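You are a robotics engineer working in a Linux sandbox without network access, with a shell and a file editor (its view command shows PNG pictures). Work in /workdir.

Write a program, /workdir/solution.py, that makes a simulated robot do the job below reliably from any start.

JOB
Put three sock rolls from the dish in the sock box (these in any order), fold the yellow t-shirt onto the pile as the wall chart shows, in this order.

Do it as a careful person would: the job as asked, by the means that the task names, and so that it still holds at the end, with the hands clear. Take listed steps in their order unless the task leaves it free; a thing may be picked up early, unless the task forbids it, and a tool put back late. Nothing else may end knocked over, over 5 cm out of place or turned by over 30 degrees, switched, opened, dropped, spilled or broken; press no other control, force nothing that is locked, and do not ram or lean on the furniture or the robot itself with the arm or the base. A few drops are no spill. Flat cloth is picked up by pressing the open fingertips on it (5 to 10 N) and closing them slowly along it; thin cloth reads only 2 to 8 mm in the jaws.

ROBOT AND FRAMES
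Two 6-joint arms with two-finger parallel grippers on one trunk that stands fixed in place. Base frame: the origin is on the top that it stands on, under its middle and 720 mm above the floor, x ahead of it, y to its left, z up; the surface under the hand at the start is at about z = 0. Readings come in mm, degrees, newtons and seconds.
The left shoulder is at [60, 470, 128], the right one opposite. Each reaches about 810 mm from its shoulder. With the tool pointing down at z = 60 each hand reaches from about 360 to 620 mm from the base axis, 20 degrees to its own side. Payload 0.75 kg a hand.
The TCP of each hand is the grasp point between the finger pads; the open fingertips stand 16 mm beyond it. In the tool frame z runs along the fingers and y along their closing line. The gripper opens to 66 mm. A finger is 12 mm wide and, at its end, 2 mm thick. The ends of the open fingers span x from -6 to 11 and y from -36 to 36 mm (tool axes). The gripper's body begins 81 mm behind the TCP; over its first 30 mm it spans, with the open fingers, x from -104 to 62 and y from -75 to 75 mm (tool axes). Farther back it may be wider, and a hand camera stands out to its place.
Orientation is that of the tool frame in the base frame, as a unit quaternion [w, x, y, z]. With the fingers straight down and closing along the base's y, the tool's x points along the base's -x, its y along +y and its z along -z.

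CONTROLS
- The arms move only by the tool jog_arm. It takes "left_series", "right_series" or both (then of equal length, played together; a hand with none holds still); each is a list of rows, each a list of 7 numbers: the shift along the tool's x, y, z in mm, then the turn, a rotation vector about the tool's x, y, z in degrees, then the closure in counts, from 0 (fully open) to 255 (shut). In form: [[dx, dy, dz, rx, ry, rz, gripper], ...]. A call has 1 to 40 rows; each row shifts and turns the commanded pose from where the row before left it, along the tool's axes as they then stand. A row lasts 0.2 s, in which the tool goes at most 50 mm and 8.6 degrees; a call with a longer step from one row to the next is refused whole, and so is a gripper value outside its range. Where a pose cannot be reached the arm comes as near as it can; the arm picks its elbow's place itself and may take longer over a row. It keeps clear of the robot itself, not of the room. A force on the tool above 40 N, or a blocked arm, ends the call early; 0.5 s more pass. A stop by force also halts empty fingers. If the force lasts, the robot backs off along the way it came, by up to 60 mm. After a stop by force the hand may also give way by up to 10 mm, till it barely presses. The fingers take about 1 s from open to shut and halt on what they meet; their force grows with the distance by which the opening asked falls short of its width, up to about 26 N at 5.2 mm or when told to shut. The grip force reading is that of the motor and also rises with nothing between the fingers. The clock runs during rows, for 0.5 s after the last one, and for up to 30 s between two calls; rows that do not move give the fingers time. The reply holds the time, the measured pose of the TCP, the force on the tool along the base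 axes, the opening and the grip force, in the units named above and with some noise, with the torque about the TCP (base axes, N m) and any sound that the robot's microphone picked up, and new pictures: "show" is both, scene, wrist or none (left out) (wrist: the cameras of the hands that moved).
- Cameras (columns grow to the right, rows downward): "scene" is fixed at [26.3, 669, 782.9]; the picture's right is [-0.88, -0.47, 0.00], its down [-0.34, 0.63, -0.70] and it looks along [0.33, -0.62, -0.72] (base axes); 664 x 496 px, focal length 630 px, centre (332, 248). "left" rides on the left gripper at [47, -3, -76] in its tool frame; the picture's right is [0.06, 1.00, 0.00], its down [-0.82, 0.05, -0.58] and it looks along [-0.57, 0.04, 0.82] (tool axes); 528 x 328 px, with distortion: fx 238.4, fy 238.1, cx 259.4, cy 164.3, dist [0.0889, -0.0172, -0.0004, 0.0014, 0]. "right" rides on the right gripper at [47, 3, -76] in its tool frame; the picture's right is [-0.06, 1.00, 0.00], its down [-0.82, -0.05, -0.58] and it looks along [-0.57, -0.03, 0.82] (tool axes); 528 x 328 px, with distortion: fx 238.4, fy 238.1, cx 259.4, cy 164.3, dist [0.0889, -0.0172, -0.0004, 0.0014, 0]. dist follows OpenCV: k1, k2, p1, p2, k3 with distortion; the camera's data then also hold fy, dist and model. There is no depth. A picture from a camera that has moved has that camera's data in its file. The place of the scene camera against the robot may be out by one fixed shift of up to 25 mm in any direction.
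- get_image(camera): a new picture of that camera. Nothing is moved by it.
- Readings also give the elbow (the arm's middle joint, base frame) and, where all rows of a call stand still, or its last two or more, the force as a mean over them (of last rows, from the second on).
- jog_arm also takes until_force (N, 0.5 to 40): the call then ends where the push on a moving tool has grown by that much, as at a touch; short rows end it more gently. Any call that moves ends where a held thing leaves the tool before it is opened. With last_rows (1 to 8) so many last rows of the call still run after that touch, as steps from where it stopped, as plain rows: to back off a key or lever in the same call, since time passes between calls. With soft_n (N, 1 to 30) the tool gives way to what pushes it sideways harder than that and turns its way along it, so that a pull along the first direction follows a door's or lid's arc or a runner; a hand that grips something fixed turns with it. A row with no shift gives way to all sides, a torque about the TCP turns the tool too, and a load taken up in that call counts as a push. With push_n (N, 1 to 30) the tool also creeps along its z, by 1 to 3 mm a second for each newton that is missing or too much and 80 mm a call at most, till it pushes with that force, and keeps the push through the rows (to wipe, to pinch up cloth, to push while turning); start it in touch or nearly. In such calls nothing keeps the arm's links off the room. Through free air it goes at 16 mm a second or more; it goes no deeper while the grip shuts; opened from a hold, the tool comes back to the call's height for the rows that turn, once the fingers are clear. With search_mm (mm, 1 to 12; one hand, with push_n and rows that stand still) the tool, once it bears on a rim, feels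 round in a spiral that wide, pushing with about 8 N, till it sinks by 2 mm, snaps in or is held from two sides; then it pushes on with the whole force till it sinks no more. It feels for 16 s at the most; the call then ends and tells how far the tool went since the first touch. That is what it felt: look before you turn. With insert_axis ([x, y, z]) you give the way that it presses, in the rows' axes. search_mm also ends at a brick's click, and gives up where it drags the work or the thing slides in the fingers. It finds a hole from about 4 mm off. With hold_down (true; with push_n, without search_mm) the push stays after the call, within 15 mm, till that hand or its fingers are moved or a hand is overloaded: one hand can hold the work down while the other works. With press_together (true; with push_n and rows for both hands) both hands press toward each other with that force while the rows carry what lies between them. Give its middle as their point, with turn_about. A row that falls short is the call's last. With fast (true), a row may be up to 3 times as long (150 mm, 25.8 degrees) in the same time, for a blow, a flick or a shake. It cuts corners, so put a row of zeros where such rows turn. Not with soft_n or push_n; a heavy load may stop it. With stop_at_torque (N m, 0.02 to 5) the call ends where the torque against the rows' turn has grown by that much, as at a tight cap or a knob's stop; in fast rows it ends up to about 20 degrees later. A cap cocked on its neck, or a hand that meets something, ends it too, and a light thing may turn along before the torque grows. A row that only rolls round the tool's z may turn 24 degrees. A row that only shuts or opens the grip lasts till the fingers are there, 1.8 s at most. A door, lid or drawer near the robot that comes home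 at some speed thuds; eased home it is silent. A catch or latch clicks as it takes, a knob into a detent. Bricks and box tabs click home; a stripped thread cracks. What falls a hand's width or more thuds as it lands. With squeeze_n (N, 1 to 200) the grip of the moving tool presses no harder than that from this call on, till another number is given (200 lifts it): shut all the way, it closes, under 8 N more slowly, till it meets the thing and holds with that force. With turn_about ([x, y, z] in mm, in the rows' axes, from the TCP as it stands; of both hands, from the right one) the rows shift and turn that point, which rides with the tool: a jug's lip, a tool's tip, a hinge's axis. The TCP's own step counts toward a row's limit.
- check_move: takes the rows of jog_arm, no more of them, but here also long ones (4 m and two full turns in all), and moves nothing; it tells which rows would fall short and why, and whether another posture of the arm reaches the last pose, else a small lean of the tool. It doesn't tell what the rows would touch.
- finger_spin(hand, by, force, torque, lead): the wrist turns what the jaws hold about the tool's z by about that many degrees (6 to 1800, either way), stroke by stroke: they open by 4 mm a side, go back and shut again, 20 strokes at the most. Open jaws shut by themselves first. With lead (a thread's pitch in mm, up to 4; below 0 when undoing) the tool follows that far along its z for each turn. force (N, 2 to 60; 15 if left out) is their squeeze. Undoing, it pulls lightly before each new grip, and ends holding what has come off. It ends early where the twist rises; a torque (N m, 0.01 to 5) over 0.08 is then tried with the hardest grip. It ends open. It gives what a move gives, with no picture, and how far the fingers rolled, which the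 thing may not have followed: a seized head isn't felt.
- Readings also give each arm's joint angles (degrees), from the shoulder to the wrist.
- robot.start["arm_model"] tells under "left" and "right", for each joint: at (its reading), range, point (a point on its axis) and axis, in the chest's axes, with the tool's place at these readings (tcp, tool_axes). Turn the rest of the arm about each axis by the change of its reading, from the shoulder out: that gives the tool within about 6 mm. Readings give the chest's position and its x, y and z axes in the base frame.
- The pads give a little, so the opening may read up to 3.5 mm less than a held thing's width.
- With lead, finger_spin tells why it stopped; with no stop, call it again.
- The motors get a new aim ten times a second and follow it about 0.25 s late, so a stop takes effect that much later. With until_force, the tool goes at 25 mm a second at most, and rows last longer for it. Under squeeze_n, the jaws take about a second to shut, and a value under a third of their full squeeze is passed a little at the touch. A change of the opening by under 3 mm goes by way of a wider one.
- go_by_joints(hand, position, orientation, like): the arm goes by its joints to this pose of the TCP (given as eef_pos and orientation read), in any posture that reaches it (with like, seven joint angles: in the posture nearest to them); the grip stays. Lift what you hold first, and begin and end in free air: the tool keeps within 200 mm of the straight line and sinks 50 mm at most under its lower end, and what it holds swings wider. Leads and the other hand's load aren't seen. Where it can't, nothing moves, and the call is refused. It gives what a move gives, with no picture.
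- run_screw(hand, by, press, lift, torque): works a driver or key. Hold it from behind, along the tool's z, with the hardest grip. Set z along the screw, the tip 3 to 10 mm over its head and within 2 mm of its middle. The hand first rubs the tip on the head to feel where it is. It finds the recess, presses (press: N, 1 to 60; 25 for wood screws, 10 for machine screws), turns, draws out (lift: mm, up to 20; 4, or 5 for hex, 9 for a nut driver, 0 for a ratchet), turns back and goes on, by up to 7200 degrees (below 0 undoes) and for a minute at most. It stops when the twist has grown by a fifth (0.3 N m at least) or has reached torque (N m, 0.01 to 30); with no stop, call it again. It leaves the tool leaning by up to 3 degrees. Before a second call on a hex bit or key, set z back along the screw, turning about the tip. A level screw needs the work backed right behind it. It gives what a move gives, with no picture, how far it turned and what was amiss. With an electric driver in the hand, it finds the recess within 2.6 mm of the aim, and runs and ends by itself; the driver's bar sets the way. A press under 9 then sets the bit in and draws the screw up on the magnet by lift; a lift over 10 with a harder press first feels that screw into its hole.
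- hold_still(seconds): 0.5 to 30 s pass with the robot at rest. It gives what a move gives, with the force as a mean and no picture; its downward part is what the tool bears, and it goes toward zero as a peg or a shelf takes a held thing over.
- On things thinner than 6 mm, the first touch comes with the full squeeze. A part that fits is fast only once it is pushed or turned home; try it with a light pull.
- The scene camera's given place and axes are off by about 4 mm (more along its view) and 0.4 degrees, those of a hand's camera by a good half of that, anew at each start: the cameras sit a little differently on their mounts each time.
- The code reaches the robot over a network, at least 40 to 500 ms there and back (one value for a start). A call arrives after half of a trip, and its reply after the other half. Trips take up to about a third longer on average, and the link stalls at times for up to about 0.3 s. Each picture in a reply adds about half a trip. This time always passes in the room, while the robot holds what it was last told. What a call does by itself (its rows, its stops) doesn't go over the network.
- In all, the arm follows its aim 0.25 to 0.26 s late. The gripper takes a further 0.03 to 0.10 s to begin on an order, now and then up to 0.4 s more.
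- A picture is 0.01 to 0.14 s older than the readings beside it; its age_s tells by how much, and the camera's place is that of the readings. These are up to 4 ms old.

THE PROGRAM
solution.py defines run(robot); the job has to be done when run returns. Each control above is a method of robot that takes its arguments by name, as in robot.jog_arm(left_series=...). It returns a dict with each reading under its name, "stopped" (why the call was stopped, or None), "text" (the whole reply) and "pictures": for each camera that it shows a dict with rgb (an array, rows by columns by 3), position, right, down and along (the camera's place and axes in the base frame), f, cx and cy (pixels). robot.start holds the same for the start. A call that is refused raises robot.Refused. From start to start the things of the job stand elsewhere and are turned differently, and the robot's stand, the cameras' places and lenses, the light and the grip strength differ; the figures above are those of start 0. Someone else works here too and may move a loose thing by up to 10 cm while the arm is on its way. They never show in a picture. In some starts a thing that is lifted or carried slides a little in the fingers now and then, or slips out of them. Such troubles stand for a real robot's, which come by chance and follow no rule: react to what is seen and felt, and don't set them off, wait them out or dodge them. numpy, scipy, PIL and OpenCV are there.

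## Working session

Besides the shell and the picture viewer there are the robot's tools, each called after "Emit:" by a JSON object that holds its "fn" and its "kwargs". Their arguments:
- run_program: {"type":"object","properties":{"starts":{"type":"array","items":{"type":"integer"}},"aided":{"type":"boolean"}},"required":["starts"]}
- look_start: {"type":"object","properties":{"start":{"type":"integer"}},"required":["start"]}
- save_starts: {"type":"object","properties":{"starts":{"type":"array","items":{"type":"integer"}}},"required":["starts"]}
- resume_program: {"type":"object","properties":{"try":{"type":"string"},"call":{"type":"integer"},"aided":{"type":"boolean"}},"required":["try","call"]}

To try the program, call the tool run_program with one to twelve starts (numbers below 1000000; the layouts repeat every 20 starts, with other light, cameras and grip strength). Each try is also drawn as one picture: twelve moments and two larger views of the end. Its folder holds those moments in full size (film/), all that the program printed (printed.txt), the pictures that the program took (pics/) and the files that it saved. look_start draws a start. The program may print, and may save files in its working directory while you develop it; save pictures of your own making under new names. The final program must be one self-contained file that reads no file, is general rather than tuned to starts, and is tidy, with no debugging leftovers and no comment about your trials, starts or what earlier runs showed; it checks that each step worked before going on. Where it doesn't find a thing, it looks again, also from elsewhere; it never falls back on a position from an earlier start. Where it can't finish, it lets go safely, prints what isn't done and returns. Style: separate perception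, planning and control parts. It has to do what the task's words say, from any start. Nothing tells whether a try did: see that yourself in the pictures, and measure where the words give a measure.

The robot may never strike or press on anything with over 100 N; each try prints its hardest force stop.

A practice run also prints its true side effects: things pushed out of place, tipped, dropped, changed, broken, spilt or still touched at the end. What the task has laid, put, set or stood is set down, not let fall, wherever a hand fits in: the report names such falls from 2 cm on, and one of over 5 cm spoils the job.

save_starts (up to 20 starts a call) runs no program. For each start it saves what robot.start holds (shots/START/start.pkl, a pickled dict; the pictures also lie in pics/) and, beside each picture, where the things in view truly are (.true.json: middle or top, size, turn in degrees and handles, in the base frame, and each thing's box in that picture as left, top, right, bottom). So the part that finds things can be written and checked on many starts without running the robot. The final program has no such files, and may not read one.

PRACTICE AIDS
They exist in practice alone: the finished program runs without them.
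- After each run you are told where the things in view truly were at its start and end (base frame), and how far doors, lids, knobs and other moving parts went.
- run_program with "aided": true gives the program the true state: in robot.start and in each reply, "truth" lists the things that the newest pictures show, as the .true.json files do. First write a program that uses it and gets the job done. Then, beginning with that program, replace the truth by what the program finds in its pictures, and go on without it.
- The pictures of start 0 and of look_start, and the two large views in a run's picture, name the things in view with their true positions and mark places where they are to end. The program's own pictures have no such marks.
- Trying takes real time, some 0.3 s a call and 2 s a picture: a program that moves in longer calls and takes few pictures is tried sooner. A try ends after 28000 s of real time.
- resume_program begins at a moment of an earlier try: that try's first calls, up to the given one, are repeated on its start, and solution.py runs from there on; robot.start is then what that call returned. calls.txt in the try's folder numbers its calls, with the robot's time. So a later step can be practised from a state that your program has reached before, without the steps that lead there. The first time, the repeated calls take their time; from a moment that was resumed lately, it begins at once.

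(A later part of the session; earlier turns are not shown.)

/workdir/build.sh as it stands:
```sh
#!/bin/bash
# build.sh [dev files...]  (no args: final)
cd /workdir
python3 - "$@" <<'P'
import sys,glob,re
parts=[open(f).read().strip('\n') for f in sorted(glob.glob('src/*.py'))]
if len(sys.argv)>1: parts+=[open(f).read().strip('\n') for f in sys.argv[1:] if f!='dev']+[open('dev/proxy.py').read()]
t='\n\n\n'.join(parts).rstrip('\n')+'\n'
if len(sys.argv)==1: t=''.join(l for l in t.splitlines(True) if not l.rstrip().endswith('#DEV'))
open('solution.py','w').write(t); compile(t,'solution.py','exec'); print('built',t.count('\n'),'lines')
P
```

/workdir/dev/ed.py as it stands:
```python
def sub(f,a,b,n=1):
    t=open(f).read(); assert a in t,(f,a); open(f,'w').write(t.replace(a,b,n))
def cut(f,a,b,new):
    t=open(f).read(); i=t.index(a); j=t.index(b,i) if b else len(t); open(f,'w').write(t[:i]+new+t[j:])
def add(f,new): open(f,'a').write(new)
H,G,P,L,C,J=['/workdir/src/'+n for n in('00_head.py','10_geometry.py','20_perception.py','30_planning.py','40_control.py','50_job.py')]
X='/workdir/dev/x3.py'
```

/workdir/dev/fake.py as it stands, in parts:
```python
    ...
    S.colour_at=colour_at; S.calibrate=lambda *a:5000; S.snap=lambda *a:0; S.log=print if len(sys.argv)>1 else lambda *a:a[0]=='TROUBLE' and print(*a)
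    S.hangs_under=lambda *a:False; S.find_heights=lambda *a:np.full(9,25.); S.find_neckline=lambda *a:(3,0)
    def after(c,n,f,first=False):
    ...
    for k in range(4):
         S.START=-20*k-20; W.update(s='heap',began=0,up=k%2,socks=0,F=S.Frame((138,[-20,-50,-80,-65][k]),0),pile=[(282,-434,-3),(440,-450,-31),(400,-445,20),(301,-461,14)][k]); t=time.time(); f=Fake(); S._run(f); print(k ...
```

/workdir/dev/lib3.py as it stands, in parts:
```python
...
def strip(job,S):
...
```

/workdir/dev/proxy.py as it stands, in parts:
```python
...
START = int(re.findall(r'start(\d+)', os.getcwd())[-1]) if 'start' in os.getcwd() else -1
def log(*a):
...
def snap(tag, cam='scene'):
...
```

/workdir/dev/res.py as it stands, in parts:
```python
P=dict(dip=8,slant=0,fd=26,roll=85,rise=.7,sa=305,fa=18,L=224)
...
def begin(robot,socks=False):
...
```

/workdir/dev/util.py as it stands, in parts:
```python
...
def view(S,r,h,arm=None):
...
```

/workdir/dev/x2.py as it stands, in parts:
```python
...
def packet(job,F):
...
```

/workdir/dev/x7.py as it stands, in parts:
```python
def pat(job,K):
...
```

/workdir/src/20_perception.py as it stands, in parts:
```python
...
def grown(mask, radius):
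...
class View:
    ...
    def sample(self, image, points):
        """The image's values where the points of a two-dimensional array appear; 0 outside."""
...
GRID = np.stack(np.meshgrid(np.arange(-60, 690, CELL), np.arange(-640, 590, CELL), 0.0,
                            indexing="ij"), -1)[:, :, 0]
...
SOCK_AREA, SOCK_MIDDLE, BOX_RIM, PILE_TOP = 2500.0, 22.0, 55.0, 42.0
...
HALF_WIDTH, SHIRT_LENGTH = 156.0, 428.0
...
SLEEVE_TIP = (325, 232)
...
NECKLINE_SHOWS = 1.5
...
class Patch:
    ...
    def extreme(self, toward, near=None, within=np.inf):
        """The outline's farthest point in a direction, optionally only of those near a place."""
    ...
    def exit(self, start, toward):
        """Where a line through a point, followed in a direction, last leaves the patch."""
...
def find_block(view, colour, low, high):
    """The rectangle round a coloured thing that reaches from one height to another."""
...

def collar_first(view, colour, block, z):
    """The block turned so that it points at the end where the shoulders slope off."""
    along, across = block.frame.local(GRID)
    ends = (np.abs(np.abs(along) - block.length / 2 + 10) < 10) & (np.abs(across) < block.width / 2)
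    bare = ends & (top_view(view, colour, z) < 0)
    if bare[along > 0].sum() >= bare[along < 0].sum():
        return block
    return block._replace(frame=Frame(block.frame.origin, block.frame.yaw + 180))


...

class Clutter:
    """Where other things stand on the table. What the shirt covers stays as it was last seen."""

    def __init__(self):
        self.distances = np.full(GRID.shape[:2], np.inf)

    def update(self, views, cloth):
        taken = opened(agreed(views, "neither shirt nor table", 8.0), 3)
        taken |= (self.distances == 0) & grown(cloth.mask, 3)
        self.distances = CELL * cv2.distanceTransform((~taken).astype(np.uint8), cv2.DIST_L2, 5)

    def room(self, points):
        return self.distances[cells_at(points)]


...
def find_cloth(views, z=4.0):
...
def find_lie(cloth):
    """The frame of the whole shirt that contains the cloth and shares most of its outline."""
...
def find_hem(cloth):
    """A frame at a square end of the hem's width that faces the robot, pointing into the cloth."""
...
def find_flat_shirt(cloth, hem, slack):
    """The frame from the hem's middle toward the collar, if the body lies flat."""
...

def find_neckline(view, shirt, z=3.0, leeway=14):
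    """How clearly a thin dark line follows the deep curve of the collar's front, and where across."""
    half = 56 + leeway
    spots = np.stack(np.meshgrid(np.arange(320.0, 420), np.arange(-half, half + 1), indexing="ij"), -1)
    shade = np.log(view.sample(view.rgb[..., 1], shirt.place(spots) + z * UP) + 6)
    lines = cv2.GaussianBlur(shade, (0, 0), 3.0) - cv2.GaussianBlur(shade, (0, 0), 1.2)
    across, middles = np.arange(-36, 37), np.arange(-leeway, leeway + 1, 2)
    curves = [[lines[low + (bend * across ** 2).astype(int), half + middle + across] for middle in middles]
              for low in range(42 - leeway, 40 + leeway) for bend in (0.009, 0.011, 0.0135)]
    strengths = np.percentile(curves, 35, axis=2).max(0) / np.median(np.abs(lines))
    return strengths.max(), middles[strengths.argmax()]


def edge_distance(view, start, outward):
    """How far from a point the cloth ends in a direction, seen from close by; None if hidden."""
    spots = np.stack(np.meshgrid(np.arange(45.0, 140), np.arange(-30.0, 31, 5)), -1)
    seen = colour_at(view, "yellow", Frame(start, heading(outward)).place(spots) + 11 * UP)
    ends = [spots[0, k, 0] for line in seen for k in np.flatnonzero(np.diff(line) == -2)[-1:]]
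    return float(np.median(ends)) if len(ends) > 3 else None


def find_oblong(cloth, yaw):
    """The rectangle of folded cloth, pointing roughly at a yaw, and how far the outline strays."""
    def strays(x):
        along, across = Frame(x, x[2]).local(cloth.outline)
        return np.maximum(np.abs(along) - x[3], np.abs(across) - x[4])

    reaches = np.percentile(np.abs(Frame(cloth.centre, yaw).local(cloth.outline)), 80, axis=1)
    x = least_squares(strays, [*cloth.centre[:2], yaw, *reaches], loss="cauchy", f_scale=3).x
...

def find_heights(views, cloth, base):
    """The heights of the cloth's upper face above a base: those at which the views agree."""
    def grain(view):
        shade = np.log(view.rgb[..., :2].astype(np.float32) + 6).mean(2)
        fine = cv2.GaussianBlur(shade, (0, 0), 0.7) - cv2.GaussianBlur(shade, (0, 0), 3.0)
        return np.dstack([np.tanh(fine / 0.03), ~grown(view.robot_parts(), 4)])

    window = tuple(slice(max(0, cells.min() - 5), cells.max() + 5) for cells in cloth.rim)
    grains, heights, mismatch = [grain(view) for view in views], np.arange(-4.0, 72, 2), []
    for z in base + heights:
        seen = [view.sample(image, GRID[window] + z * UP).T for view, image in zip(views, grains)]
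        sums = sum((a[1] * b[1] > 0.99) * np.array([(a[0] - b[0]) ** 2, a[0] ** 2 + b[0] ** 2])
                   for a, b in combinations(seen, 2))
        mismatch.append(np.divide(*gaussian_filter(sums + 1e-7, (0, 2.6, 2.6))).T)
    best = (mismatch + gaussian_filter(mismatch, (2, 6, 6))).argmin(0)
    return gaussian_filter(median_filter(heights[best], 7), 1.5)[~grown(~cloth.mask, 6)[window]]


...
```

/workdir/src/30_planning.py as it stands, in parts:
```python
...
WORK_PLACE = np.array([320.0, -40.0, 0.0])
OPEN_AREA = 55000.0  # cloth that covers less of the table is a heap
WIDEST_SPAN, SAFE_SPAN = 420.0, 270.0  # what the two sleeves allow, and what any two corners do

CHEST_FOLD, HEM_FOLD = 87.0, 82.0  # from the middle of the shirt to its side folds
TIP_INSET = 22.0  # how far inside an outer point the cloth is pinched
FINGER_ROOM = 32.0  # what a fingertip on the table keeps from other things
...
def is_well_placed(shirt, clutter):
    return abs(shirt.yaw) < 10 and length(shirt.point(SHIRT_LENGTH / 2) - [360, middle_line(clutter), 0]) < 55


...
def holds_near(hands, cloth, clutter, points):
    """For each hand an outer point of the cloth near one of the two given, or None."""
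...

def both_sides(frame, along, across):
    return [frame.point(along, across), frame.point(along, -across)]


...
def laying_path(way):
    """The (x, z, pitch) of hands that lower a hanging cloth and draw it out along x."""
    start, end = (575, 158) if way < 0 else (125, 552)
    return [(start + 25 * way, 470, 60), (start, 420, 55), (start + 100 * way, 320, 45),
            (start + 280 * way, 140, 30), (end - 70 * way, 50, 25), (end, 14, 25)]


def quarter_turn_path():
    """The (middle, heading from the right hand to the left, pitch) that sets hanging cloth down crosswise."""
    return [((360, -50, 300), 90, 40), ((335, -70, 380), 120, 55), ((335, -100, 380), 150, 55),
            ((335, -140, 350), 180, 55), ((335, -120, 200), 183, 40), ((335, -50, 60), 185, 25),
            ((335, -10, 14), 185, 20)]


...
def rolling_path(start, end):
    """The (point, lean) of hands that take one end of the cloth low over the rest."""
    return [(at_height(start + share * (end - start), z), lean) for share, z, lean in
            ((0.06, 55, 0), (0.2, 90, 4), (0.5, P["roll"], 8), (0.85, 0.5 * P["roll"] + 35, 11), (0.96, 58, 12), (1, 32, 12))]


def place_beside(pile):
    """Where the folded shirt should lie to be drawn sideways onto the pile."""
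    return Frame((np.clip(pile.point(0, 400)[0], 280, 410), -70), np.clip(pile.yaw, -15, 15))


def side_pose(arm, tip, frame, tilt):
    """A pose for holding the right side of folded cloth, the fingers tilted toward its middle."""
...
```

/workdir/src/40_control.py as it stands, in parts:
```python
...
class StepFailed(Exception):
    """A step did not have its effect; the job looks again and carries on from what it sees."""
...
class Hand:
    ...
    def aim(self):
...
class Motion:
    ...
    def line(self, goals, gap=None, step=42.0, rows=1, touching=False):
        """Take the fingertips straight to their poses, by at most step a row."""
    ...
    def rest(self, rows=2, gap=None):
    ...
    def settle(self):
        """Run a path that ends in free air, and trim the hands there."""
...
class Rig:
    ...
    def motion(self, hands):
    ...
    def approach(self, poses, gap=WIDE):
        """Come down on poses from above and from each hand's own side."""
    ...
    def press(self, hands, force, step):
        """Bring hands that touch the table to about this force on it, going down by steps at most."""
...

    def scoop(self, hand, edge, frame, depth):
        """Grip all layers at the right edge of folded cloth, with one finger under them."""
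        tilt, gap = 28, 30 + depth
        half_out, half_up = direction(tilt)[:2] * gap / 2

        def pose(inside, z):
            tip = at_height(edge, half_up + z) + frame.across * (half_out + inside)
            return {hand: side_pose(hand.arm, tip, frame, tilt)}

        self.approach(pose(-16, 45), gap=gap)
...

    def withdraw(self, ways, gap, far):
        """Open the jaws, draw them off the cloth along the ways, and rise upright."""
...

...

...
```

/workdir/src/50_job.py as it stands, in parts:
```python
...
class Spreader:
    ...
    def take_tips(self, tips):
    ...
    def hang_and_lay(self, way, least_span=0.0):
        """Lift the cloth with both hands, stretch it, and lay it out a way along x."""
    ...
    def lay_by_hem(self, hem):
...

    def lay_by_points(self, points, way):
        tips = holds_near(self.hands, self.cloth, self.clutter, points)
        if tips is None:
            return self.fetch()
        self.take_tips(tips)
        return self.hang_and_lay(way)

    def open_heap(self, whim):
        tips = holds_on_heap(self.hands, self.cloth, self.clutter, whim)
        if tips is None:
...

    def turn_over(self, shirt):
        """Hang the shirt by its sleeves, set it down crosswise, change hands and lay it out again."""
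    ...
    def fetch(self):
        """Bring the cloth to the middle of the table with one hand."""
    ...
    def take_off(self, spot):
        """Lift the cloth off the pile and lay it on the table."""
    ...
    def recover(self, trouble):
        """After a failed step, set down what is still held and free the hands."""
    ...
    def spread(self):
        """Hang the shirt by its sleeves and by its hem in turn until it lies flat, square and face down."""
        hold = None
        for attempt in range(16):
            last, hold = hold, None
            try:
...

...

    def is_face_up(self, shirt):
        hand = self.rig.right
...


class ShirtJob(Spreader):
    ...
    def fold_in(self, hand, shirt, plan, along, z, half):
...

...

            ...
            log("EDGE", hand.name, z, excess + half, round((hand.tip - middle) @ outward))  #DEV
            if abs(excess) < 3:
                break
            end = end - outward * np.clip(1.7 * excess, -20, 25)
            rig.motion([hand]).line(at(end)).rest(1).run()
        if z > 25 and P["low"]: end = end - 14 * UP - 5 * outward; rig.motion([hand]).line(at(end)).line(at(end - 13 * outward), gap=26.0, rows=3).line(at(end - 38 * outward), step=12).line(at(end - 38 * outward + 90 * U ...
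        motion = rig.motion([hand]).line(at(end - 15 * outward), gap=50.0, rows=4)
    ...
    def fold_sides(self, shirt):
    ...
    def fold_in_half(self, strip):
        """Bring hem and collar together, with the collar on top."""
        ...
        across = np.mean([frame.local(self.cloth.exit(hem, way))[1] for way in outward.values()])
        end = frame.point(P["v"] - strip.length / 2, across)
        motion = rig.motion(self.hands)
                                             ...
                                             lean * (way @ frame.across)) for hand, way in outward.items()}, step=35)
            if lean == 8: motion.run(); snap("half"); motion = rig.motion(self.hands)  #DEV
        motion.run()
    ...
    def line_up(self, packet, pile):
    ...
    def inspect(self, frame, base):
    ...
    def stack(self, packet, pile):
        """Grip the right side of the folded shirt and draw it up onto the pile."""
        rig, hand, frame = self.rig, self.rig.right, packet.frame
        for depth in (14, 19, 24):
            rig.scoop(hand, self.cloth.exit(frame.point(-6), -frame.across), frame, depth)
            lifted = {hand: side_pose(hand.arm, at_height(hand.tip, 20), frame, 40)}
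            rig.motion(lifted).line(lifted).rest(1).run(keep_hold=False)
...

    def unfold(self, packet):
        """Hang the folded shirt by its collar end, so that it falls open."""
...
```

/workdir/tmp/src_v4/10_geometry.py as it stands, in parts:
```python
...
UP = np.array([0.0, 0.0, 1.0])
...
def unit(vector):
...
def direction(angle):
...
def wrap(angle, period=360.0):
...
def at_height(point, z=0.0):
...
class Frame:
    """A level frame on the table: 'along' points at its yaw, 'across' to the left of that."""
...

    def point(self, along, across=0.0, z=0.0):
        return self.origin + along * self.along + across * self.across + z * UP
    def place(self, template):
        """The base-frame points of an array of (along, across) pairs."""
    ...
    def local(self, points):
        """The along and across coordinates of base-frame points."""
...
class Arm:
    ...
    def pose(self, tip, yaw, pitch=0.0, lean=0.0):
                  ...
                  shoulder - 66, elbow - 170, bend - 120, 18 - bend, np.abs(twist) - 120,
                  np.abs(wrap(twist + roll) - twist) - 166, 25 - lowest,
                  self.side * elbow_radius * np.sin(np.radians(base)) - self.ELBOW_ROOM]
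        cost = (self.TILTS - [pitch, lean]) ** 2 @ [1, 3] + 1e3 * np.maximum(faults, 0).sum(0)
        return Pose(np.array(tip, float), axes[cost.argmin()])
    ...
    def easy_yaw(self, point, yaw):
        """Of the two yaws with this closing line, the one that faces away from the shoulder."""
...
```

```bash
cd /workdir && cp -r src tmp/src_v5 && cat > tmp/e.py <<'E'
exec(open('dev/ed.py').read())
# pile direction by the neckline
cut(P,'def collar_first','class Clutter','''def find_neckline(view, shirt, z=3.0, leeway=14):
    """How clearly a thin dark line follows the deep curve of the collar's front, and where across."""
    half = 56 + leeway
    spots = np.stack(np.meshgrid(np.arange(320.0, 420), np.arange(-half, half + 1), indexing="ij"), -1)
    shade = np.log(view.sample(view.rgb[..., 1], shirt.place(spots) + z * UP) + 6)
    lines = cv2.GaussianBlur(shade, (0, 0), 3.0) - cv2.GaussianBlur(shade, (0, 0), 1.2)
    across, middles = np.arange(-36, 37), np.arange(-leeway, leeway + 1, 2)
    curves = [[lines[low + (bend * across ** 2).astype(int), half + middle + across] for middle in middles]
              for low in range(42 - leeway, 40 + leeway) for bend in (0.009, 0.011, 0.0135)]
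    strengths = np.percentile(curves, 35, axis=2).max(0) / max(np.median(np.abs(lines)), 1e-3)
    return strengths.max(), middles[strengths.argmax()]


def find_collar(view, folded, z):
    """The neckline at the end that a folded shirt's frame points at."""
    return find_neckline(view, Frame(folded.frame.point(folded.length / 2 - SHIRT_LENGTH), folded.frame.yaw), z, 24)


def find_pile(view):
    """The top shirt of the pile, its frame pointing at the collar."""
    pile = find_block(view, "pink", PILE_TOP - 16, PILE_TOP - 5)
    if pile is None:
        return None
    turned = pile._replace(frame=Frame(pile.frame.origin, pile.frame.yaw + 180))
    return max(pile, turned, key=lambda way_round: find_collar(view, way_round, PILE_TOP - 2))


''')
t=open(P).read(); i=t.rindex('def find_neckline'); j=t.index('def edge_distance'); open(P,'w').write(t[:i]+t[j:])
cut(P,'''    return gaussian_filter(median_filter(heights[best]''',None,'''    inner = ~grown(~cloth.mask, 6)[window]
    return GRID[window][inner] + gaussian_filter(median_filter(heights[best], 7), 1.5)[inner, None] * UP


Packet = namedtuple("Packet", "frame length width stray lump peak collar")


def find_packet(views, yaw, base):
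    """The folded shirt on a base: its rectangle, what sticks out and stands up, its collar's offset."""
    cloth = find_cloth(views[-1:], base + 18)
    if cloth is None:
        return None
    block, stray = find_oblong(cloth, yaw)
    face = find_upper_face(views, cloth, base)
    peak = face[face[:, 2].argmax()]
    strength, collar = find_collar(views[-1], block, base + 16)
    log("PACKET", base, np.array([*block[1:], stray, cloth.area / block[1] / block[2] * 100, peak[2], np.median(face[:, 2]), strength, collar]))  #DEV
    return Packet(*block, stray, peak[2] - np.median(face[:, 2]), peak,
                  collar if strength > NECKLINE_SHOWS else np.inf)
''')
sub(P,'''def find_heights(views, cloth, base):
    """The heights of the cloth's upper face above a base: those at which the views agree."""''','''def find_upper_face(views, cloth, base):
    """Points on the cloth, at the heights above a base at which the views agree."""''')
sub(G,'''                  np.abs(wrap(twist + roll) - twist) - 166, 25 - lowest,
''','''                  np.abs(wrap(twist + roll) - twist) - 166, 25 - lowest,
                  np.minimum(10 - wrist[:, 0], -self.side * wrist[:, 1] - 220),  # the trunk
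''')
sub(L,'87.0, 82.0','93.0, 78.0'); sub(L,'P["sa"]','CHEST'); sub(J,'P["sa"]','CHEST')
sub(L,'TIP_INSET = 22.0','CHEST = 315.0  # from the hem to where the sleeves are folded in\nTIP_INSET = 22.0')
sub(L,'(0.5, P["roll"], 8), (0.85, 0.5 * P["roll"] + 35, 11)','(0.5, 108, 8), (0.85, 89, 11)')
sub(L,'(575, 158)','(580, 168)'); sub(L,'[360, middle_line','[364, middle_line')
sub(L,'''((335, -140, 350), 180, 55), ((335, -120, 200), 183, 40)''','''((335, -170, 350), 180, 58), ((335, -135, 200), 183, 42)''')
sub(L,'OPEN_AREA = 55000.0  # cloth that covers less of the table is a heap\n','''# What the cloth covers when it is more than a heap, when its lie can be guessed, and when that is plain.
LOOSE_AREA, OPEN_AREA, PLAIN_AREA = 50000.0, 85000.0, 112000.0
''')
sub(L,'def both_sides','''def trailing_corners(cloth, way):
    """The two corners that hung lowest when the cloth was drawn out a way along x."""
    return [cloth.extreme(unit(np.array([-way, side, 0.0]))) for side in (0.8, -0.8)]


def both_sides''')
t=open(J).read(); open(J,'w').write(''.join(l for l in t.splitlines(True) if 'P["low"]' not in l and 'snap("half")' not in l))
sub(J,'if abs(excess) < 3:','if excess < 3:'); sub(J,'np.clip(1.7 * excess, -20, 25)','min(1.6 * excess, 25)')
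sub(J,'P["v"] - strip.length / 2','-strip.length / 2')
cut(J,'    def lay_by_points','    def open_heap','''    def lay_by_points(self, points, way):
        """Hang the cloth by two points and lay it out, if they can be held."""
        tips = holds_near(self.hands, self.cloth, self.clutter, points)
        if tips:
            self.take_tips(tips)
            self.hang_and_lay(way)
        return bool(tips)

''')
cut(J,'        hold = None\n        for attempt in range(16)','    def is_face_up','''        way = 0
        for attempt in range(30):
            last, way = way, 0
            try:
                self.look()
                hem = find_hem(self.cloth)
                slack = np.clip(0.4 + 0.1 * attempt, 1, 1.6)
                shirt = last < 0 and hem and find_flat_shirt(self.cloth, hem, slack)
                if shirt and self.is_face_up(shirt):
                    self.turn_over(shirt)
                    way = 1
                elif shirt and is_well_placed(shirt, self.clutter):
                    return shirt
                elif attempt % 12 == 11 and self.cloth.area < PLAIN_AREA:
                    self.fetch()
                else:
                    way = self.lay_anew(hem, last, 8 * attempt)
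            except StepFailed as trouble:
                self.recover(trouble)
        raise StepFailed("the shirt would not spread")

    def lay_anew(self, hem, last, whim):
        """Hang the shirt by other points than last time, and tell which way along x it was drawn out."""
        cloth = self.cloth
        if hem and last >= 0:
            self.lay_by_hem(hem)
            return -1
        if cloth.area > (PLAIN_AREA if last > 0 else OPEN_AREA):
            lie = find_lie(cloth)
            log("LIE", lie.origin, round(lie.yaw))  #DEV
            if (last <= 0 or abs(lie.yaw) > 50) and self.lay_by_points(both_sides(lie, *SLEEVE_TIP), 1):
                return 1
        if last and cloth.area > LOOSE_AREA and self.lay_by_points(trailing_corners(cloth, last), -last):
            return -last
        self.open_heap(whim)
        return 1

''')
cut(C,'    def scoop','    def withdraw','''    def scoop(self, hand, edge, frame, extra):
        """Grip all layers at the right edge of folded cloth: one finger pins them, the other goes under."""
        tilt, last_tilt, gap, depth = np.add(P["scoop"], [0, 0, extra, extra])
        half_out, half_up = direction(tilt)[:2] * gap / 2

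        def pose(inside, z):
            tip = at_height(edge, half_up + z) + frame.across * (half_out + inside)
            return {hand: side_pose(hand.arm, tip, frame, tilt)}

        self.approach(pose(-10, 60), gap=gap)
        self.motion([hand]).line(pose(-8, 32), step=14).settle()
        self.motion([hand]).line(pose(-6, 6), step=9).line(pose(-6, -2), step=5).rest().run()
        self.press([hand], 9.0, 2.5)
        tip = hand.aim.tip + frame.across * (depth + 6 - half_out) - UP * (half_up - 2 - last_tilt / 10)
        shut = {hand: side_pose(hand.arm, tip, frame, last_tilt)}
        self.motion(shut).line(shut, gap=0.0, rows=7, touching=True).rest().run(squeeze_n=200)

''')
sub(J,'''        for depth in (14, 19, 24):
            rig.scoop(hand, self.cloth.exit(frame.point(-6), -frame.across), frame, depth)
            lifted = {hand: side_pose(hand.arm, at_height(hand.tip, 20), frame, 40)}''','''        for extra in (0, 7, 14):
            rig.scoop(hand, self.cloth.exit(frame.point(-6), -frame.across), frame, extra)
            lifted = {hand: side_pose(hand.arm, at_height(hand.tip, 20), frame, 40)}''')
sub(J,'    def unfold','''    def pat(self, packet, base):
        """Press the highest lump of the folded shirt down."""
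        rig, hand, frame = self.rig, self.rig.right, packet.frame
        room = np.array([packet.length / 2 - 30, packet.width / 2 - 18])
        spot = frame.point(*np.clip(frame.local(packet.peak), -room, room))

        def at(z):
            return {hand: hand.arm.pose(at_height(spot, base + z), hand.arm.easy_yaw(spot, frame.yaw + 70))}

        rig.approach(at(70), gap=30.0)
        rig.motion([hand]).line(at(8), step=15).rest().line(at(70), step=25).run()

    def unfold''')
sub('dev/fake.py','S.find_heights=lambda *a:np.full(9,25.)','S.find_upper_face=lambda v,c,b:np.array([c.centre+[0,0,25]]*3+[c.centre+[50,-80,40]])')
sub('dev/fake.py',"[-20,-50,-80,-65]","[-20,-50,-60,-65]"); sub('dev/fake.py',"F=S.Frame((138,","F=S.Frame((148-10*k,")
E
python3 tmp/e.py; cat > dev/x8.py <<'E'
class Out(Exception): pass
def limit(robot,job,n):
    _l=job.look; c=[0]
    def look():
        _l(); c[0]+=1
        if START<0 or c[0]>n: raise Out()
    job.look=look
def result(job,pile):
    K=job.inspect(pile.frame,PILE_TOP); snap('end'); log('RESULT',np.array([*pile.frame.local(K.frame.origin),wrap(K.frame.yaw-pile.frame.yaw)])); return K
def run(robot):
    job=begin(robot); k=abs(START)//20
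    P.update(scoop=[(15,15,48,22),(15,35,42,26),(10,20,50,30),(20,20,42,18)][k%4]); log('P',0,P['scoop'])
    try:
        K=job.fold_in_half(job.fold_sides(job.spread())); pile=job.find_pile(); K=job.line_up(K,pile); K=job.inspect(K.frame,0)
        job.stack(K,pile.frame); K=result(job,pile)
        for _ in range(2):
            if K.lump>10: job.pat(K,PILE_TOP); K=result(job,pile)
        if START>=0 and time.time()-robot.t0>1750: return
        limit(robot,job,4); job.take_off(Frame(K.frame.point(35),K.frame.yaw)); job.spread()
    except StepFailed as t: job.recover(t); snap('end')
    except Out: pass
E
./build.sh dev/res.py dev/x8.py && python3 dev/fake.py
```

```text
built 1683 lines
  JOINT right [-21. -12. 136.  -2.  60. 178.] [ -16.  -11.  135.   -2.   63. -171.] stack run <module>
  JOINT right [ -8. -23. 134. -10.  68. 179.] [-18. -21. 133.  -2.  67. 166.] stack run <module>
  JOINT right [   3.  -23.  133.  -17.   72. -169.] [ -8. -23. 134. -10.  68. 179.] stack run <module>
  NEAR -32 stack run <module> [209.2 242.5 622.5] [ 285.  -362.7   89.4]
0 heap sim 328.4 cpu 4.4174723625183105
  NEAR -8 stack run <module> [209.3 242.5 622.4] [ 476.8 -390.5   99.8]
1 heap sim 413.1999999999998 cpu 5.9935808181762695
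2 heap sim 304.7999999999999 cpu 3.910698652267456
  NEAR 8 withdraw g fold_in_half [ 81.7  16.5 128.9] [  82.  -142.7  125.5]
  NEAR 11 stack run <module> [209.3 242.5 622.3] [ 320.  -535.3   90.3]
  NEAR 8 settle approach pat [209.3 242.5 622.3] [ 348.  -530.3  127.2]
  NEAR 8 pat run <module> [209.3 242.5 622.3] [ 350.1 -529.4  140.1]
  NEAR 10 look_from inspect result [209.3 242.5 622.3] [ 322.1 -444.8  368.4]
  NEAR 10 settle approach pat [209.3 242.5 622.3] [ 347.3 -528.9  128. ]
  NEAR 10 pat run <module> [209.3 242.5 622.3] [ 350.1 -529.4  140.1]
  NEAR 10 look_from inspect result [209.3 242.5 622.3] [ 322.1 -444.7  368.4]
3 heap sim 397.99999999999983 cpu 5.719653129577637
```

```bash
cd /workdir && cat > tmp/e.py <<'E'
exec(open('dev/ed.py').read())
sub(G,'''    def point(self, along''','''    def ahead(self):
        """The frame with the same origin and axis that points away from the robot."""
        return Frame(self.origin, wrap(self.yaw, 180))

    def point(self, along''')
sub(L,'''    return Frame((np.clip(pile.point(0, 400)[0], 280, 410), -70), np.clip(pile.yaw, -15, 15))''','''    ahead = pile.ahead()
    return Frame((np.clip(ahead.point(0, 400)[0], 280, 410), -70),
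                 pile.yaw - ahead.yaw + np.clip(ahead.yaw, -15, 15))''')
sub(J,'''        rig, hand, frame = self.rig, self.rig.right, packet.frame
        for extra''','''        rig, hand, frame, pile = self.rig, self.rig.right, packet.frame.ahead(), pile.frame.ahead()
        for extra''')
sub(J,'hand.arm.easy_yaw(spot, frame.yaw + 70))','frame.ahead().yaw + 90)')
sub(J,'[2, 0])','[4, 0])')
sub('dev/x8.py','job.stack(K,pile.frame)','job.stack(K,pile)')
E
python3 tmp/e.py; ./build.sh dev/res.py dev/x8.py && python3 dev/fake.py
```

```text
built 1689 lines
0 heap sim 318.1999999999999 cpu 4.1143059730529785
1 heap sim 404.7999999999999 cpu 5.608923673629761
2 heap sim 323.59999999999997 cpu 3.983980655670166
  NEAR 8 withdraw g fold_in_half [ 81.7  16.5 128.9] [  82.  -142.7  125.5]
  NEAR 11 stack run <module> [209.3 242.5 622.3] [ 322.  -534.8   90.3]
3 heap sim 416.7999999999999 cpu 5.275897979736328
```

Emit:
{"fn": "run_program", "kwargs": {"starts": [482,505,527,548,570,594,615,637,659,668,694,719], "aided": true}}

```text
start 482: the program ran to its end; ended at 210 s after 116 calls; force stops 0; side effects: none; picture: runs/021_start482/film.png
truly, at the start (base frame, mm): sock roll middle [430.0, 243.0, 22.0], turned -92.0 degrees; sock box top [285.0, 340.0, 4.0], turned -90.0 degrees; sock roll middle [442.0, 314.0, 22.0], turned -99.0 degrees; sock roll middle [454.0, 385.0, 22.0], turned -106.0 degrees; small yellow t-shirt middle [282.0, -69.0, 32.0], its own corners (two of the hem, then the upper outer ends) [[361.0, -65.0, 1.0], [289.0, -73.0, 1.0], [233.0, 29.0, 1.0], [337.0, -146.0, 1.0]], the middle of its top edge [198.0, -47.0, 5.0], 20% lying open; folded pink t-shirt middle [282.0, -434.0, 31.0], turned -93.0 degrees;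 sock box middle [285.0, 340.0, 28.0], turned -90.0 degrees; folded blue t-shirt middle [287.0, -448.0, 10.0], turned -97.0 degrees; dish middle [442.0, 314.0, 8.0], turned -99.0 degrees
truly, at the end (base frame, mm): sock roll middle [430.0, 243.0, 22.0], turned -92.0 degrees; sock roll middle [442.0, 314.0, 22.0], turned -99.0 degrees; sock roll middle [454.0, 385.0, 22.0], turned -106.0 degrees; small yellow t-shirt middle [207.0, -90.0, 14.0], its own corners (two of the hem, then the upper outer ends) [[108.0, -149.0, 8.0], [114.0, -50.0, 17.0], [236.0, -50.0, 20.0], [205.0, -134.0, 5.0]], the middle of its top edge [100.0, -84.0, 11.0], 28% lying open; folded pink t-shirt middle [282.0, -434.0, 31.0], turned -93.0 degrees; folded blue t-shirt middle [287.0, -448.0, 10.0], turned -97.0 degrees; sock box middle [285.0, 340.0, 28.0], turned -90.0 degrees

start 505: the program ran to its end; ended at 344 s after 157 calls; force stops 0; side effects: none; picture: runs/021_start505/film.png
truly, at the start (base frame, mm): sock roll middle [448.0, 243.0, 22.0], turned -82.0 degrees; sock box top [274.0, 333.0, 4.0], turned -86.0 degrees; sock roll middle [447.0, 315.0, 22.0], turned -89.0 degrees; sock roll middle [446.0, 387.0, 22.0], turned -96.0 degrees; small yellow t-shirt middle [282.0, -69.0, 32.0], its own corners (two of the hem, then the upper outer ends) [[361.0, -65.0, 1.0], [289.0, -73.0, 1.0], [233.0, 29.0, 1.0], [337.0, -146.0, 1.0]], the middle of its top edge [198.0, -47.0, 5.0], 20% lying open; folded pink t-shirt middle [374.0, -440.0, 31.0], turned -91.0 degrees; folded blue t-shirt middle [384.0, -450.0, 10.0], turned -94.0 degrees; sock box middle [274.0, 333.0, 28.0], turned -86.0 degrees; dish middle [447.0, 315.0, 8.0], turned -89.0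 degrees
truly, at the end (base frame, mm): sock roll middle [448.0, 243.0, 22.0], turned -82.0 degrees; sock box top [274.0, 333.0, 4.0], turned -86.0 degrees; sock roll middle [447.0, 315.0, 22.0], turned -89.0 degrees; sock roll middle [446.0, 387.0, 22.0], turned -96.0 degrees; small yellow t-shirt middle [369.0, -440.0, 55.0], its own corners (two of the hem, then the upper outer ends) [[466.0, -400.0, 50.0], [458.0, -450.0, 55.0], [339.0, -501.0, 51.0], [388.0, -412.0, 55.0]], the middle of its top edge [474.0, -446.0, 48.0], 26% lying open; folded pink t-shirt middle [374.0, -440.0, 31.0], turned -91.0 degrees; folded blue t-shirt middle [384.0, -450.0, 10.0], turned -94.0 degrees

start 527: the program ran to its end; ended at 491 s after 242 calls; force stops 0; side effects: none; picture: runs/021_start527/film.png
truly, at the start (base frame, mm): sock roll middle [454.0, 394.0, 22.0], turned -107.0 degrees; sock box top [270.0, 338.0, 4.0], turned -93.0 degrees; sock roll middle [430.0, 252.0, 22.0], turned -93.0 degrees; sock roll middle [442.0, 323.0, 22.0], turned -100.0 degrees; small yellow t-shirt middle [282.0, -69.0, 32.0], its own corners (two of the hem, then the upper outer ends) [[361.0, -65.0, 1.0], [289.0, -73.0, 1.0], [233.0, 29.0, 1.0], [337.0, -146.0, 1.0]], the middle of its top edge [198.0, -47.0, 5.0], 20% lying open; folded pink t-shirt middle [382.0, -448.0, 31.0], turned -102.0 degrees; folded blue t-shirt middle [390.0, -461.0, 10.0], turned -105.0 degrees; sock box middle [270.0, 338.0, 28.0], turned -93.0 degrees; dish middle [442.0, 323.0, 8.0], turned -100.0 degrees
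truly, at the end (base frame, mm): sock roll middle [454.0, 394.0, 22.0], turned -107.0 degrees; sock box top [270.0, 338.0, 4.0], turned -93.0 degrees; sock roll middle [430.0, 252.0, 22.0], turned -93.0 degrees; sock roll middle [442.0, 323.0, 22.0], turned -100.0 degrees; small yellow t-shirt middle [474.0, -45.0, 8.0], its own corners (two of the hem, then the upper outer ends) [[500.0, 75.0, 2.0], [281.0, 5.0, 13.0], [463.0, -262.0, 7.0], [394.0, 73.0, 2.0]], the middle of its top edge [456.0, -180.0, 2.0], 53% lying open

start 548: the program ran to its end; ended at 218 s after 119 calls; force stops 0; side effects: none; picture: runs/021_start548/film.png
truly, at the start (base frame, mm): sock roll middle [463.0, 388.0, 22.0], turned -100.0 degrees; sock box top [278.0, 325.0, 4.0], turned -92.0 degrees; sock roll middle [460.0, 317.0, 22.0], turned -93.0 degrees; sock roll middle [456.0, 245.0, 22.0], turned -86.0 degrees; small yellow t-shirt middle [282.0, -69.0, 32.0], its own corners (two of the hem, then the upper outer ends) [[361.0, -65.0, 1.0], [289.0, -73.0, 1.0], [233.0, 29.0, 1.0], [337.0, -146.0, 1.0]], the middle of its top edge [198.0, -47.0, 5.0], 20% lying open; folded pink t-shirt middle [397.0, -453.0, 31.0], turned -113.0 degrees; folded blue t-shirt middle [402.0, -460.0, 10.0], turned -116.0 degrees; sock box middle [278.0, 325.0, 28.0], turned -92.0 degrees; dish middle [460.0, 317.0, 8.0], turned -93.0 degrees
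truly, at the end (base frame, mm): sock roll middle [463.0, 388.0, 22.0], turned -100.0 degrees; sock box top [278.0, 325.0, 4.0], turned -92.0 degrees; sock roll middle [460.0, 317.0, 22.0], turned -93.0 degrees; sock roll middle [456.0, 245.0, 22.0], turned -86.0 degrees; small yellow t-shirt middle [208.0, -76.0, 16.0], its own corners (two of the hem, then the upper outer ends) [[121.0, -116.0, 27.0], [132.0, -71.0, 20.0], [197.0, -23.0, 10.0], [228.0, -111.0, 13.0]], the middle of its top edge [102.0, -80.0, 31.0], 26% lying open; sock box middle [278.0, 325.0, 28.0], turned -92.0 degrees; folded pink t-shirt middle [397.0, -453.0, 31.0], turned -113.0 degrees; folded blue t-shirt middle [402.0, -460.0, 10.0], turned -116.0 degrees

start 570: the program ran to its end; ended at 324 s after 169 calls; force stops 0; side effects: none; picture: runs/021_start570/film.png
truly, at the start (base frame, mm): sock roll middle [444.0, 334.0, 22.0], turned -102.0 degrees; sock box top [285.0, 340.0, 4.0], turned -90.0 degrees; sock roll middle [430.0, 263.0, 22.0], turned -95.0 degrees; sock roll middle [459.0, 404.0, 22.0], turned -109.0 degrees; small yellow t-shirt middle [282.0, -69.0, 32.0], its own corners (two of the hem, then the upper outer ends) [[361.0, -65.0, 1.0], [289.0, -73.0, 1.0], [233.0, 29.0, 1.0], [337.0, -146.0, 1.0]], the middle of its top edge [198.0, -47.0, 5.0], 20% lying open; folded pink t-shirt middle [352.0, -449.0, 31.0], turned -71.0 degrees; folded blue t-shirt middle [365.0, -450.0, 10.0], turned -74.0 degrees; sock box middle [285.0, 340.0, 28.0], turned -90.0 degrees; dish middle [444.0, 334.0, 8.0], turned -102.0 degrees
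truly, at the end (base frame, mm): sock roll middle [444.0, 334.0, 22.0], turned -102.0 degrees; sock box top [285.0, 340.0, 4.0], turned -90.0 degrees; sock roll middle [430.0, 263.0, 22.0], turned -95.0 degrees; sock roll middle [459.0, 404.0, 22.0], turned -109.0 degrees; small yellow t-shirt middle [344.0, -451.0, 55.0], its own corners (two of the hem, then the upper outer ends) [[410.0, -379.0, 51.0], [424.0, -448.0, 54.0], [353.0, -524.0, 51.0], [333.0, -392.0, 51.0]], the middle of its top edge [448.0, -429.0, 43.0], 29% lying open; folded pink t-shirt middle [352.0, -449.0, 31.0], turned -71.0 degrees; folded blue t-shirt middle [365.0, -450.0, 10.0], turned -74.0 degrees

start 594: the program ran to its end; ended at 456 s after 221 calls; force stops 0; side effects: none; picture: runs/021_start594/film.png
truly, at the start (base frame, mm): sock roll middle [450.0, 327.0, 22.0], turned -97.0 degrees; sock box top [289.0, 328.0, 4.0], turned -91.0 degrees; sock roll middle [442.0, 255.0, 22.0], turned -90.0 degrees; sock roll middle [459.0, 398.0, 22.0], turned -104.0 degrees; small yellow t-shirt middle [282.0, -69.0, 32.0], its own corners (two of the hem, then the upper outer ends) [[361.0, -65.0, 1.0], [289.0, -73.0, 1.0], [233.0, 29.0, 1.0], [337.0, -146.0, 1.0]], the middle of its top edge [198.0, -47.0, 5.0], 20% lying open; folded pink t-shirt middle [402.0, -434.0, 31.0], turned -121.0 degrees; folded blue t-shirt middle [405.0, -442.0, 10.0], turned -123.0 degrees; sock box middle [289.0, 328.0, 28.0], turned -91.0 degrees; dish middle [450.0, 327.0, 8.0], turned -97.0 degrees
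truly, at the end (base frame, mm): sock roll middle [450.0, 327.0, 22.0], turned -97.0 degrees; sock box top [289.0, 328.0, 4.0], turned -91.0 degrees; sock roll middle [442.0, 255.0, 22.0], turned -90.0 degrees; sock roll middle [459.0, 398.0, 22.0], turned -104.0 degrees; small yellow t-shirt middle [502.0, -56.0, 14.0], its own corners (two of the hem, then the upper outer ends) [[494.0, 136.0, 2.0], [408.0, -5.0, 2.0], [581.0, -185.0, 8.0], [493.0, 16.0, 1.0]], the middle of its top edge [553.0, -203.0, 41.0], 39% lying open

start 615: the program ran to its end; ended at 464 s after 233 calls; force stops 0; side effects: none; picture: runs/021_start615/film.png
truly, at the start (base frame, mm): sock roll middle [452.0, 256.0, 22.0], turned -85.0 degrees; sock box top [284.0, 330.0, 4.0], turned -97.0 degrees; sock roll middle [457.0, 400.0, 22.0], turned -99.0 degrees; sock roll middle [454.0, 328.0, 22.0], turned -92.0 degrees; small yellow t-shirt middle [282.0, -69.0, 32.0], its own corners (two of the hem, then the upper outer ends) [[361.0, -65.0, 1.0], [289.0, -73.0, 1.0], [233.0, 29.0, 1.0], [337.0, -146.0, 1.0]], the middle of its top edge [198.0, -47.0, 5.0], 20% lying open; folded pink t-shirt middle [295.0, -441.0, 31.0], turned -68.0 degrees; folded blue t-shirt middle [308.0, -444.0, 10.0], turned -70.0 degrees; sock box middle [284.0, 330.0, 28.0], turned -97.0 degrees; dish middle [454.0, 328.0, 8.0], turned -92.0 degrees
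truly, at the end (base frame, mm): sock roll middle [452.0, 256.0, 22.0], turned -85.0 degrees; sock box top [284.0, 330.0, 4.0], turned -97.0 degrees; sock roll middle [457.0, 400.0, 22.0], turned -99.0 degrees; sock roll middle [454.0, 328.0, 22.0], turned -92.0 degrees; small yellow t-shirt middle [451.0, -34.0, 8.0], its own corners (two of the hem, then the upper outer ends) [[244.0, -163.0, 2.0], [289.0, 149.0, 6.0], [508.0, 175.0, 5.0], [565.0, -258.0, 9.0]], the middle of its top edge [443.0, -60.0, 3.0], 67% lying open

start 637: the program ran to its end; ended at 458 s after 223 calls; force stops 0; side effects: none; picture: runs/021_start637/film.png
truly, at the start (base frame, mm): sock roll middle [446.0, 257.0, 22.0], turned -89.0 degrees; sock roll middle [453.0, 329.0, 22.0], turned -96.0 degrees; sock roll middle [461.0, 400.0, 22.0], turned -103.0 degrees; small yellow t-shirt middle [282.0, -69.0, 32.0], its own corners (two of the hem, then the upper outer ends) [[361.0, -65.0, 1.0], [289.0, -73.0, 1.0], [233.0, 29.0, 1.0], [337.0, -146.0, 1.0]], the middle of its top edge [198.0, -47.0, 5.0], 20% lying open; folded pink t-shirt middle [410.0, -452.0, 31.0], turned -105.0 degrees; folded blue t-shirt middle [417.0, -463.0, 10.0], turned -108.0 degrees; sock box middle [273.0, 311.0, 28.0], turned -99.0 degrees; dish middle [453.0, 329.0, 8.0], turned -96.0 degrees
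truly, at the end (base frame, mm): sock roll middle [446.0, 257.0, 22.0], turned -89.0 degrees; sock box top [273.0, 311.0, 4.0], turned -99.0 degrees; sock roll middle [453.0, 329.0, 22.0], turned -96.0 degrees; sock roll middle [461.0, 400.0, 22.0], turned -103.0 degrees; small yellow t-shirt middle [342.0, -67.0, 6.0], its own corners (two of the hem, then the upper outer ends) [[371.0, 119.0, 2.0], [135.0, 104.0, 6.0], [156.0, -212.0, 14.0], [605.0, -98.0, 2.0]], the middle of its top edge [390.0, -231.0, 3.0], 86% lying open

start 659: the program ran to its end; ended at 456 s after 227 calls; force stops 0; side effects: none; picture: runs/021_start659/film.png
truly, at the start (base frame, mm): sock roll middle [448.0, 328.0, 22.0], turned -84.0 degrees; sock box top [275.0, 291.0, 4.0], turned -99.0 degrees; sock roll middle [455.0, 256.0, 22.0], turned -77.0 degrees; sock roll middle [441.0, 400.0, 22.0], turned -91.0 degrees; small yellow t-shirt middle [282.0, -69.0, 32.0], its own corners (two of the hem, then the upper outer ends) [[361.0, -65.0, 1.0], [289.0, -73.0, 1.0], [233.0, 29.0, 1.0], [337.0, -146.0, 1.0]], the middle of its top edge [198.0, -47.0, 5.0], 20% lying open; folded pink t-shirt middle [405.0, -439.0, 31.0], turned -71.0 degrees; folded blue t-shirt middle [419.0, -440.0, 10.0], turned -74.0 degrees; sock box middle [275.0, 291.0, 28.0], turned -99.0 degrees; dish middle [448.0, 328.0, 8.0], turned -84.0 degrees
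truly, at the end (base frame, mm): sock roll middle [448.0, 328.0, 22.0], turned -84.0 degrees; sock box top [275.0, 291.0, 4.0], turned -99.0 degrees; sock roll middle [455.0, 256.0, 22.0], turned -77.0 degrees; sock roll middle [441.0, 400.0, 22.0], turned -91.0 degrees; small yellow t-shirt middle [374.0, -66.0, 7.0], its own corners (two of the hem, then the upper outer ends) [[155.0, 98.0, 11.0], [151.0, -200.0, 2.0], [462.0, -258.0, 10.0], [482.0, 110.0, 1.0]], the middle of its top edge [542.0, -58.0, 19.0], 86% lying open

start 668: the program ran to its end; ended at 459 s after 235 calls; force stops 0; side effects: none; picture: runs/021_start668/film.png
truly, at the start (base frame, mm): sock roll middle [463.0, 388.0, 22.0], turned -100.0 degrees; sock box top [278.0, 325.0, 4.0], turned -92.0 degrees; sock roll middle [460.0, 317.0, 22.0], turned -93.0 degrees; sock roll middle [456.0, 245.0, 22.0], turned -86.0 degrees; small yellow t-shirt middle [282.0, -69.0, 32.0], its own corners (two of the hem, then the upper outer ends) [[361.0, -65.0, 1.0], [289.0, -73.0, 1.0], [233.0, 29.0, 1.0], [337.0, -146.0, 1.0]], the middle of its top edge [198.0, -47.0, 5.0], 20% lying open; folded pink t-shirt middle [397.0, -453.0, 31.0], turned -113.0 degrees; folded blue t-shirt middle [402.0, -460.0, 10.0], turned -116.0 degrees; sock box middle [278.0, 325.0, 28.0], turned -92.0 degrees; dish middle [460.0, 317.0, 8.0], turned -93.0 degrees
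truly, at the end (base frame, mm): sock roll middle [463.0, 388.0, 22.0], turned -100.0 degrees; sock box top [278.0, 325.0, 4.0], turned -92.0 degrees; sock roll middle [460.0, 317.0, 22.0], turned -93.0 degrees; sock roll middle [456.0, 245.0, 22.0], turned -86.0 degrees; small yellow t-shirt middle [371.0, -78.0, 5.0], its own corners (two of the hem, then the upper outer ends) [[151.0, 88.0, 9.0], [144.0, -224.0, 9.0], [449.0, -278.0, 6.0], [436.0, 84.0, 1.0]], the middle of its top edge [568.0, -82.0, 2.0], 91% lying open

start 694: the program ran to its end; ended at 436 s after 226 calls; force stops 0; side effects: none; picture: runs/021_start694/film.png
truly, at the start (base frame, mm): sock roll middle [450.0, 327.0, 22.0], turned -97.0 degrees; sock box top [289.0, 328.0, 4.0], turned -91.0 degrees; sock roll middle [442.0, 255.0, 22.0], turned -90.0 degrees; sock roll middle [459.0, 398.0, 22.0], turned -104.0 degrees; small yellow t-shirt middle [282.0, -69.0, 32.0], its own corners (two of the hem, then the upper outer ends) [[361.0, -65.0, 1.0], [289.0, -73.0, 1.0], [233.0, 29.0, 1.0], [337.0, -146.0, 1.0]], the middle of its top edge [198.0, -47.0, 5.0], 20% lying open; folded pink t-shirt middle [402.0, -434.0, 31.0], turned -121.0 degrees; folded blue t-shirt middle [405.0, -442.0, 10.0], turned -123.0 degrees; sock box middle [289.0, 328.0, 28.0], turned -91.0 degrees; dish middle [450.0, 327.0, 8.0], turned -97.0 degrees
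truly, at the end (base frame, mm): sock roll middle [450.0, 327.0, 22.0], turned -97.0 degrees; sock box top [289.0, 328.0, 4.0], turned -91.0 degrees; sock roll middle [442.0, 255.0, 22.0], turned -90.0 degrees; sock roll middle [459.0, 398.0, 22.0], turned -104.0 degrees; small yellow t-shirt middle [511.0, -121.0, 14.0], its own corners (two of the hem, then the upper outer ends) [[548.0, 104.0, 5.0], [563.0, 65.0, 2.0], [369.0, -185.0, 7.0], [400.0, -184.0, 1.0]], the middle of its top edge [497.0, -238.0, 7.0], 33% lying open

start 719: the program ran to its end; ended at 344 s after 167 calls; force stops 0; side effects: none; picture: runs/021_start719/film.png
truly, at the start (base frame, mm): sock roll middle [448.0, 328.0, 22.0], turned -84.0 degrees; sock box top [275.0, 291.0, 4.0], turned -99.0 degrees; sock roll middle [455.0, 256.0, 22.0], turned -77.0 degrees; sock roll middle [441.0, 400.0, 22.0], turned -91.0 degrees; small yellow t-shirt middle [282.0, -69.0, 32.0], its own corners (two of the hem, then the upper outer ends) [[361.0, -65.0, 1.0], [289.0, -73.0, 1.0], [233.0, 29.0, 1.0], [337.0, -146.0, 1.0]], the middle of its top edge [198.0, -47.0, 5.0], 20% lying open; folded pink t-shirt middle [405.0, -439.0, 31.0], turned -71.0 degrees; folded blue t-shirt middle [419.0, -440.0, 10.0], turned -74.0 degrees; sock box middle [275.0, 291.0, 28.0], turned -99.0 degrees; dish middle [448.0, 328.0, 8.0], turned -84.0 degrees
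truly, at the end (base frame, mm): sock roll middle [448.0, 328.0, 22.0], turned -84.0 degrees; sock box top [275.0, 291.0, 4.0], turned -99.0 degrees; sock roll middle [455.0, 256.0, 22.0], turned -77.0 degrees; sock roll middle [441.0, 400.0, 22.0], turned -91.0 degrees; small yellow t-shirt middle [401.0, -443.0, 55.0], its own corners (two of the hem, then the upper outer ends) [[484.0, -368.0, 54.0], [487.0, -412.0, 52.0], [407.0, -492.0, 54.0], [387.0, -404.0, 51.0]], the middle of its top edge [496.0, -424.0, 56.0], 26% lying open; folded pink t-shirt middle [405.0, -439.0, 31.0], turned -71.0 degrees; folded blue t-shirt middle [419.0, -440.0, 10.0], turned -74.0 degrees
```

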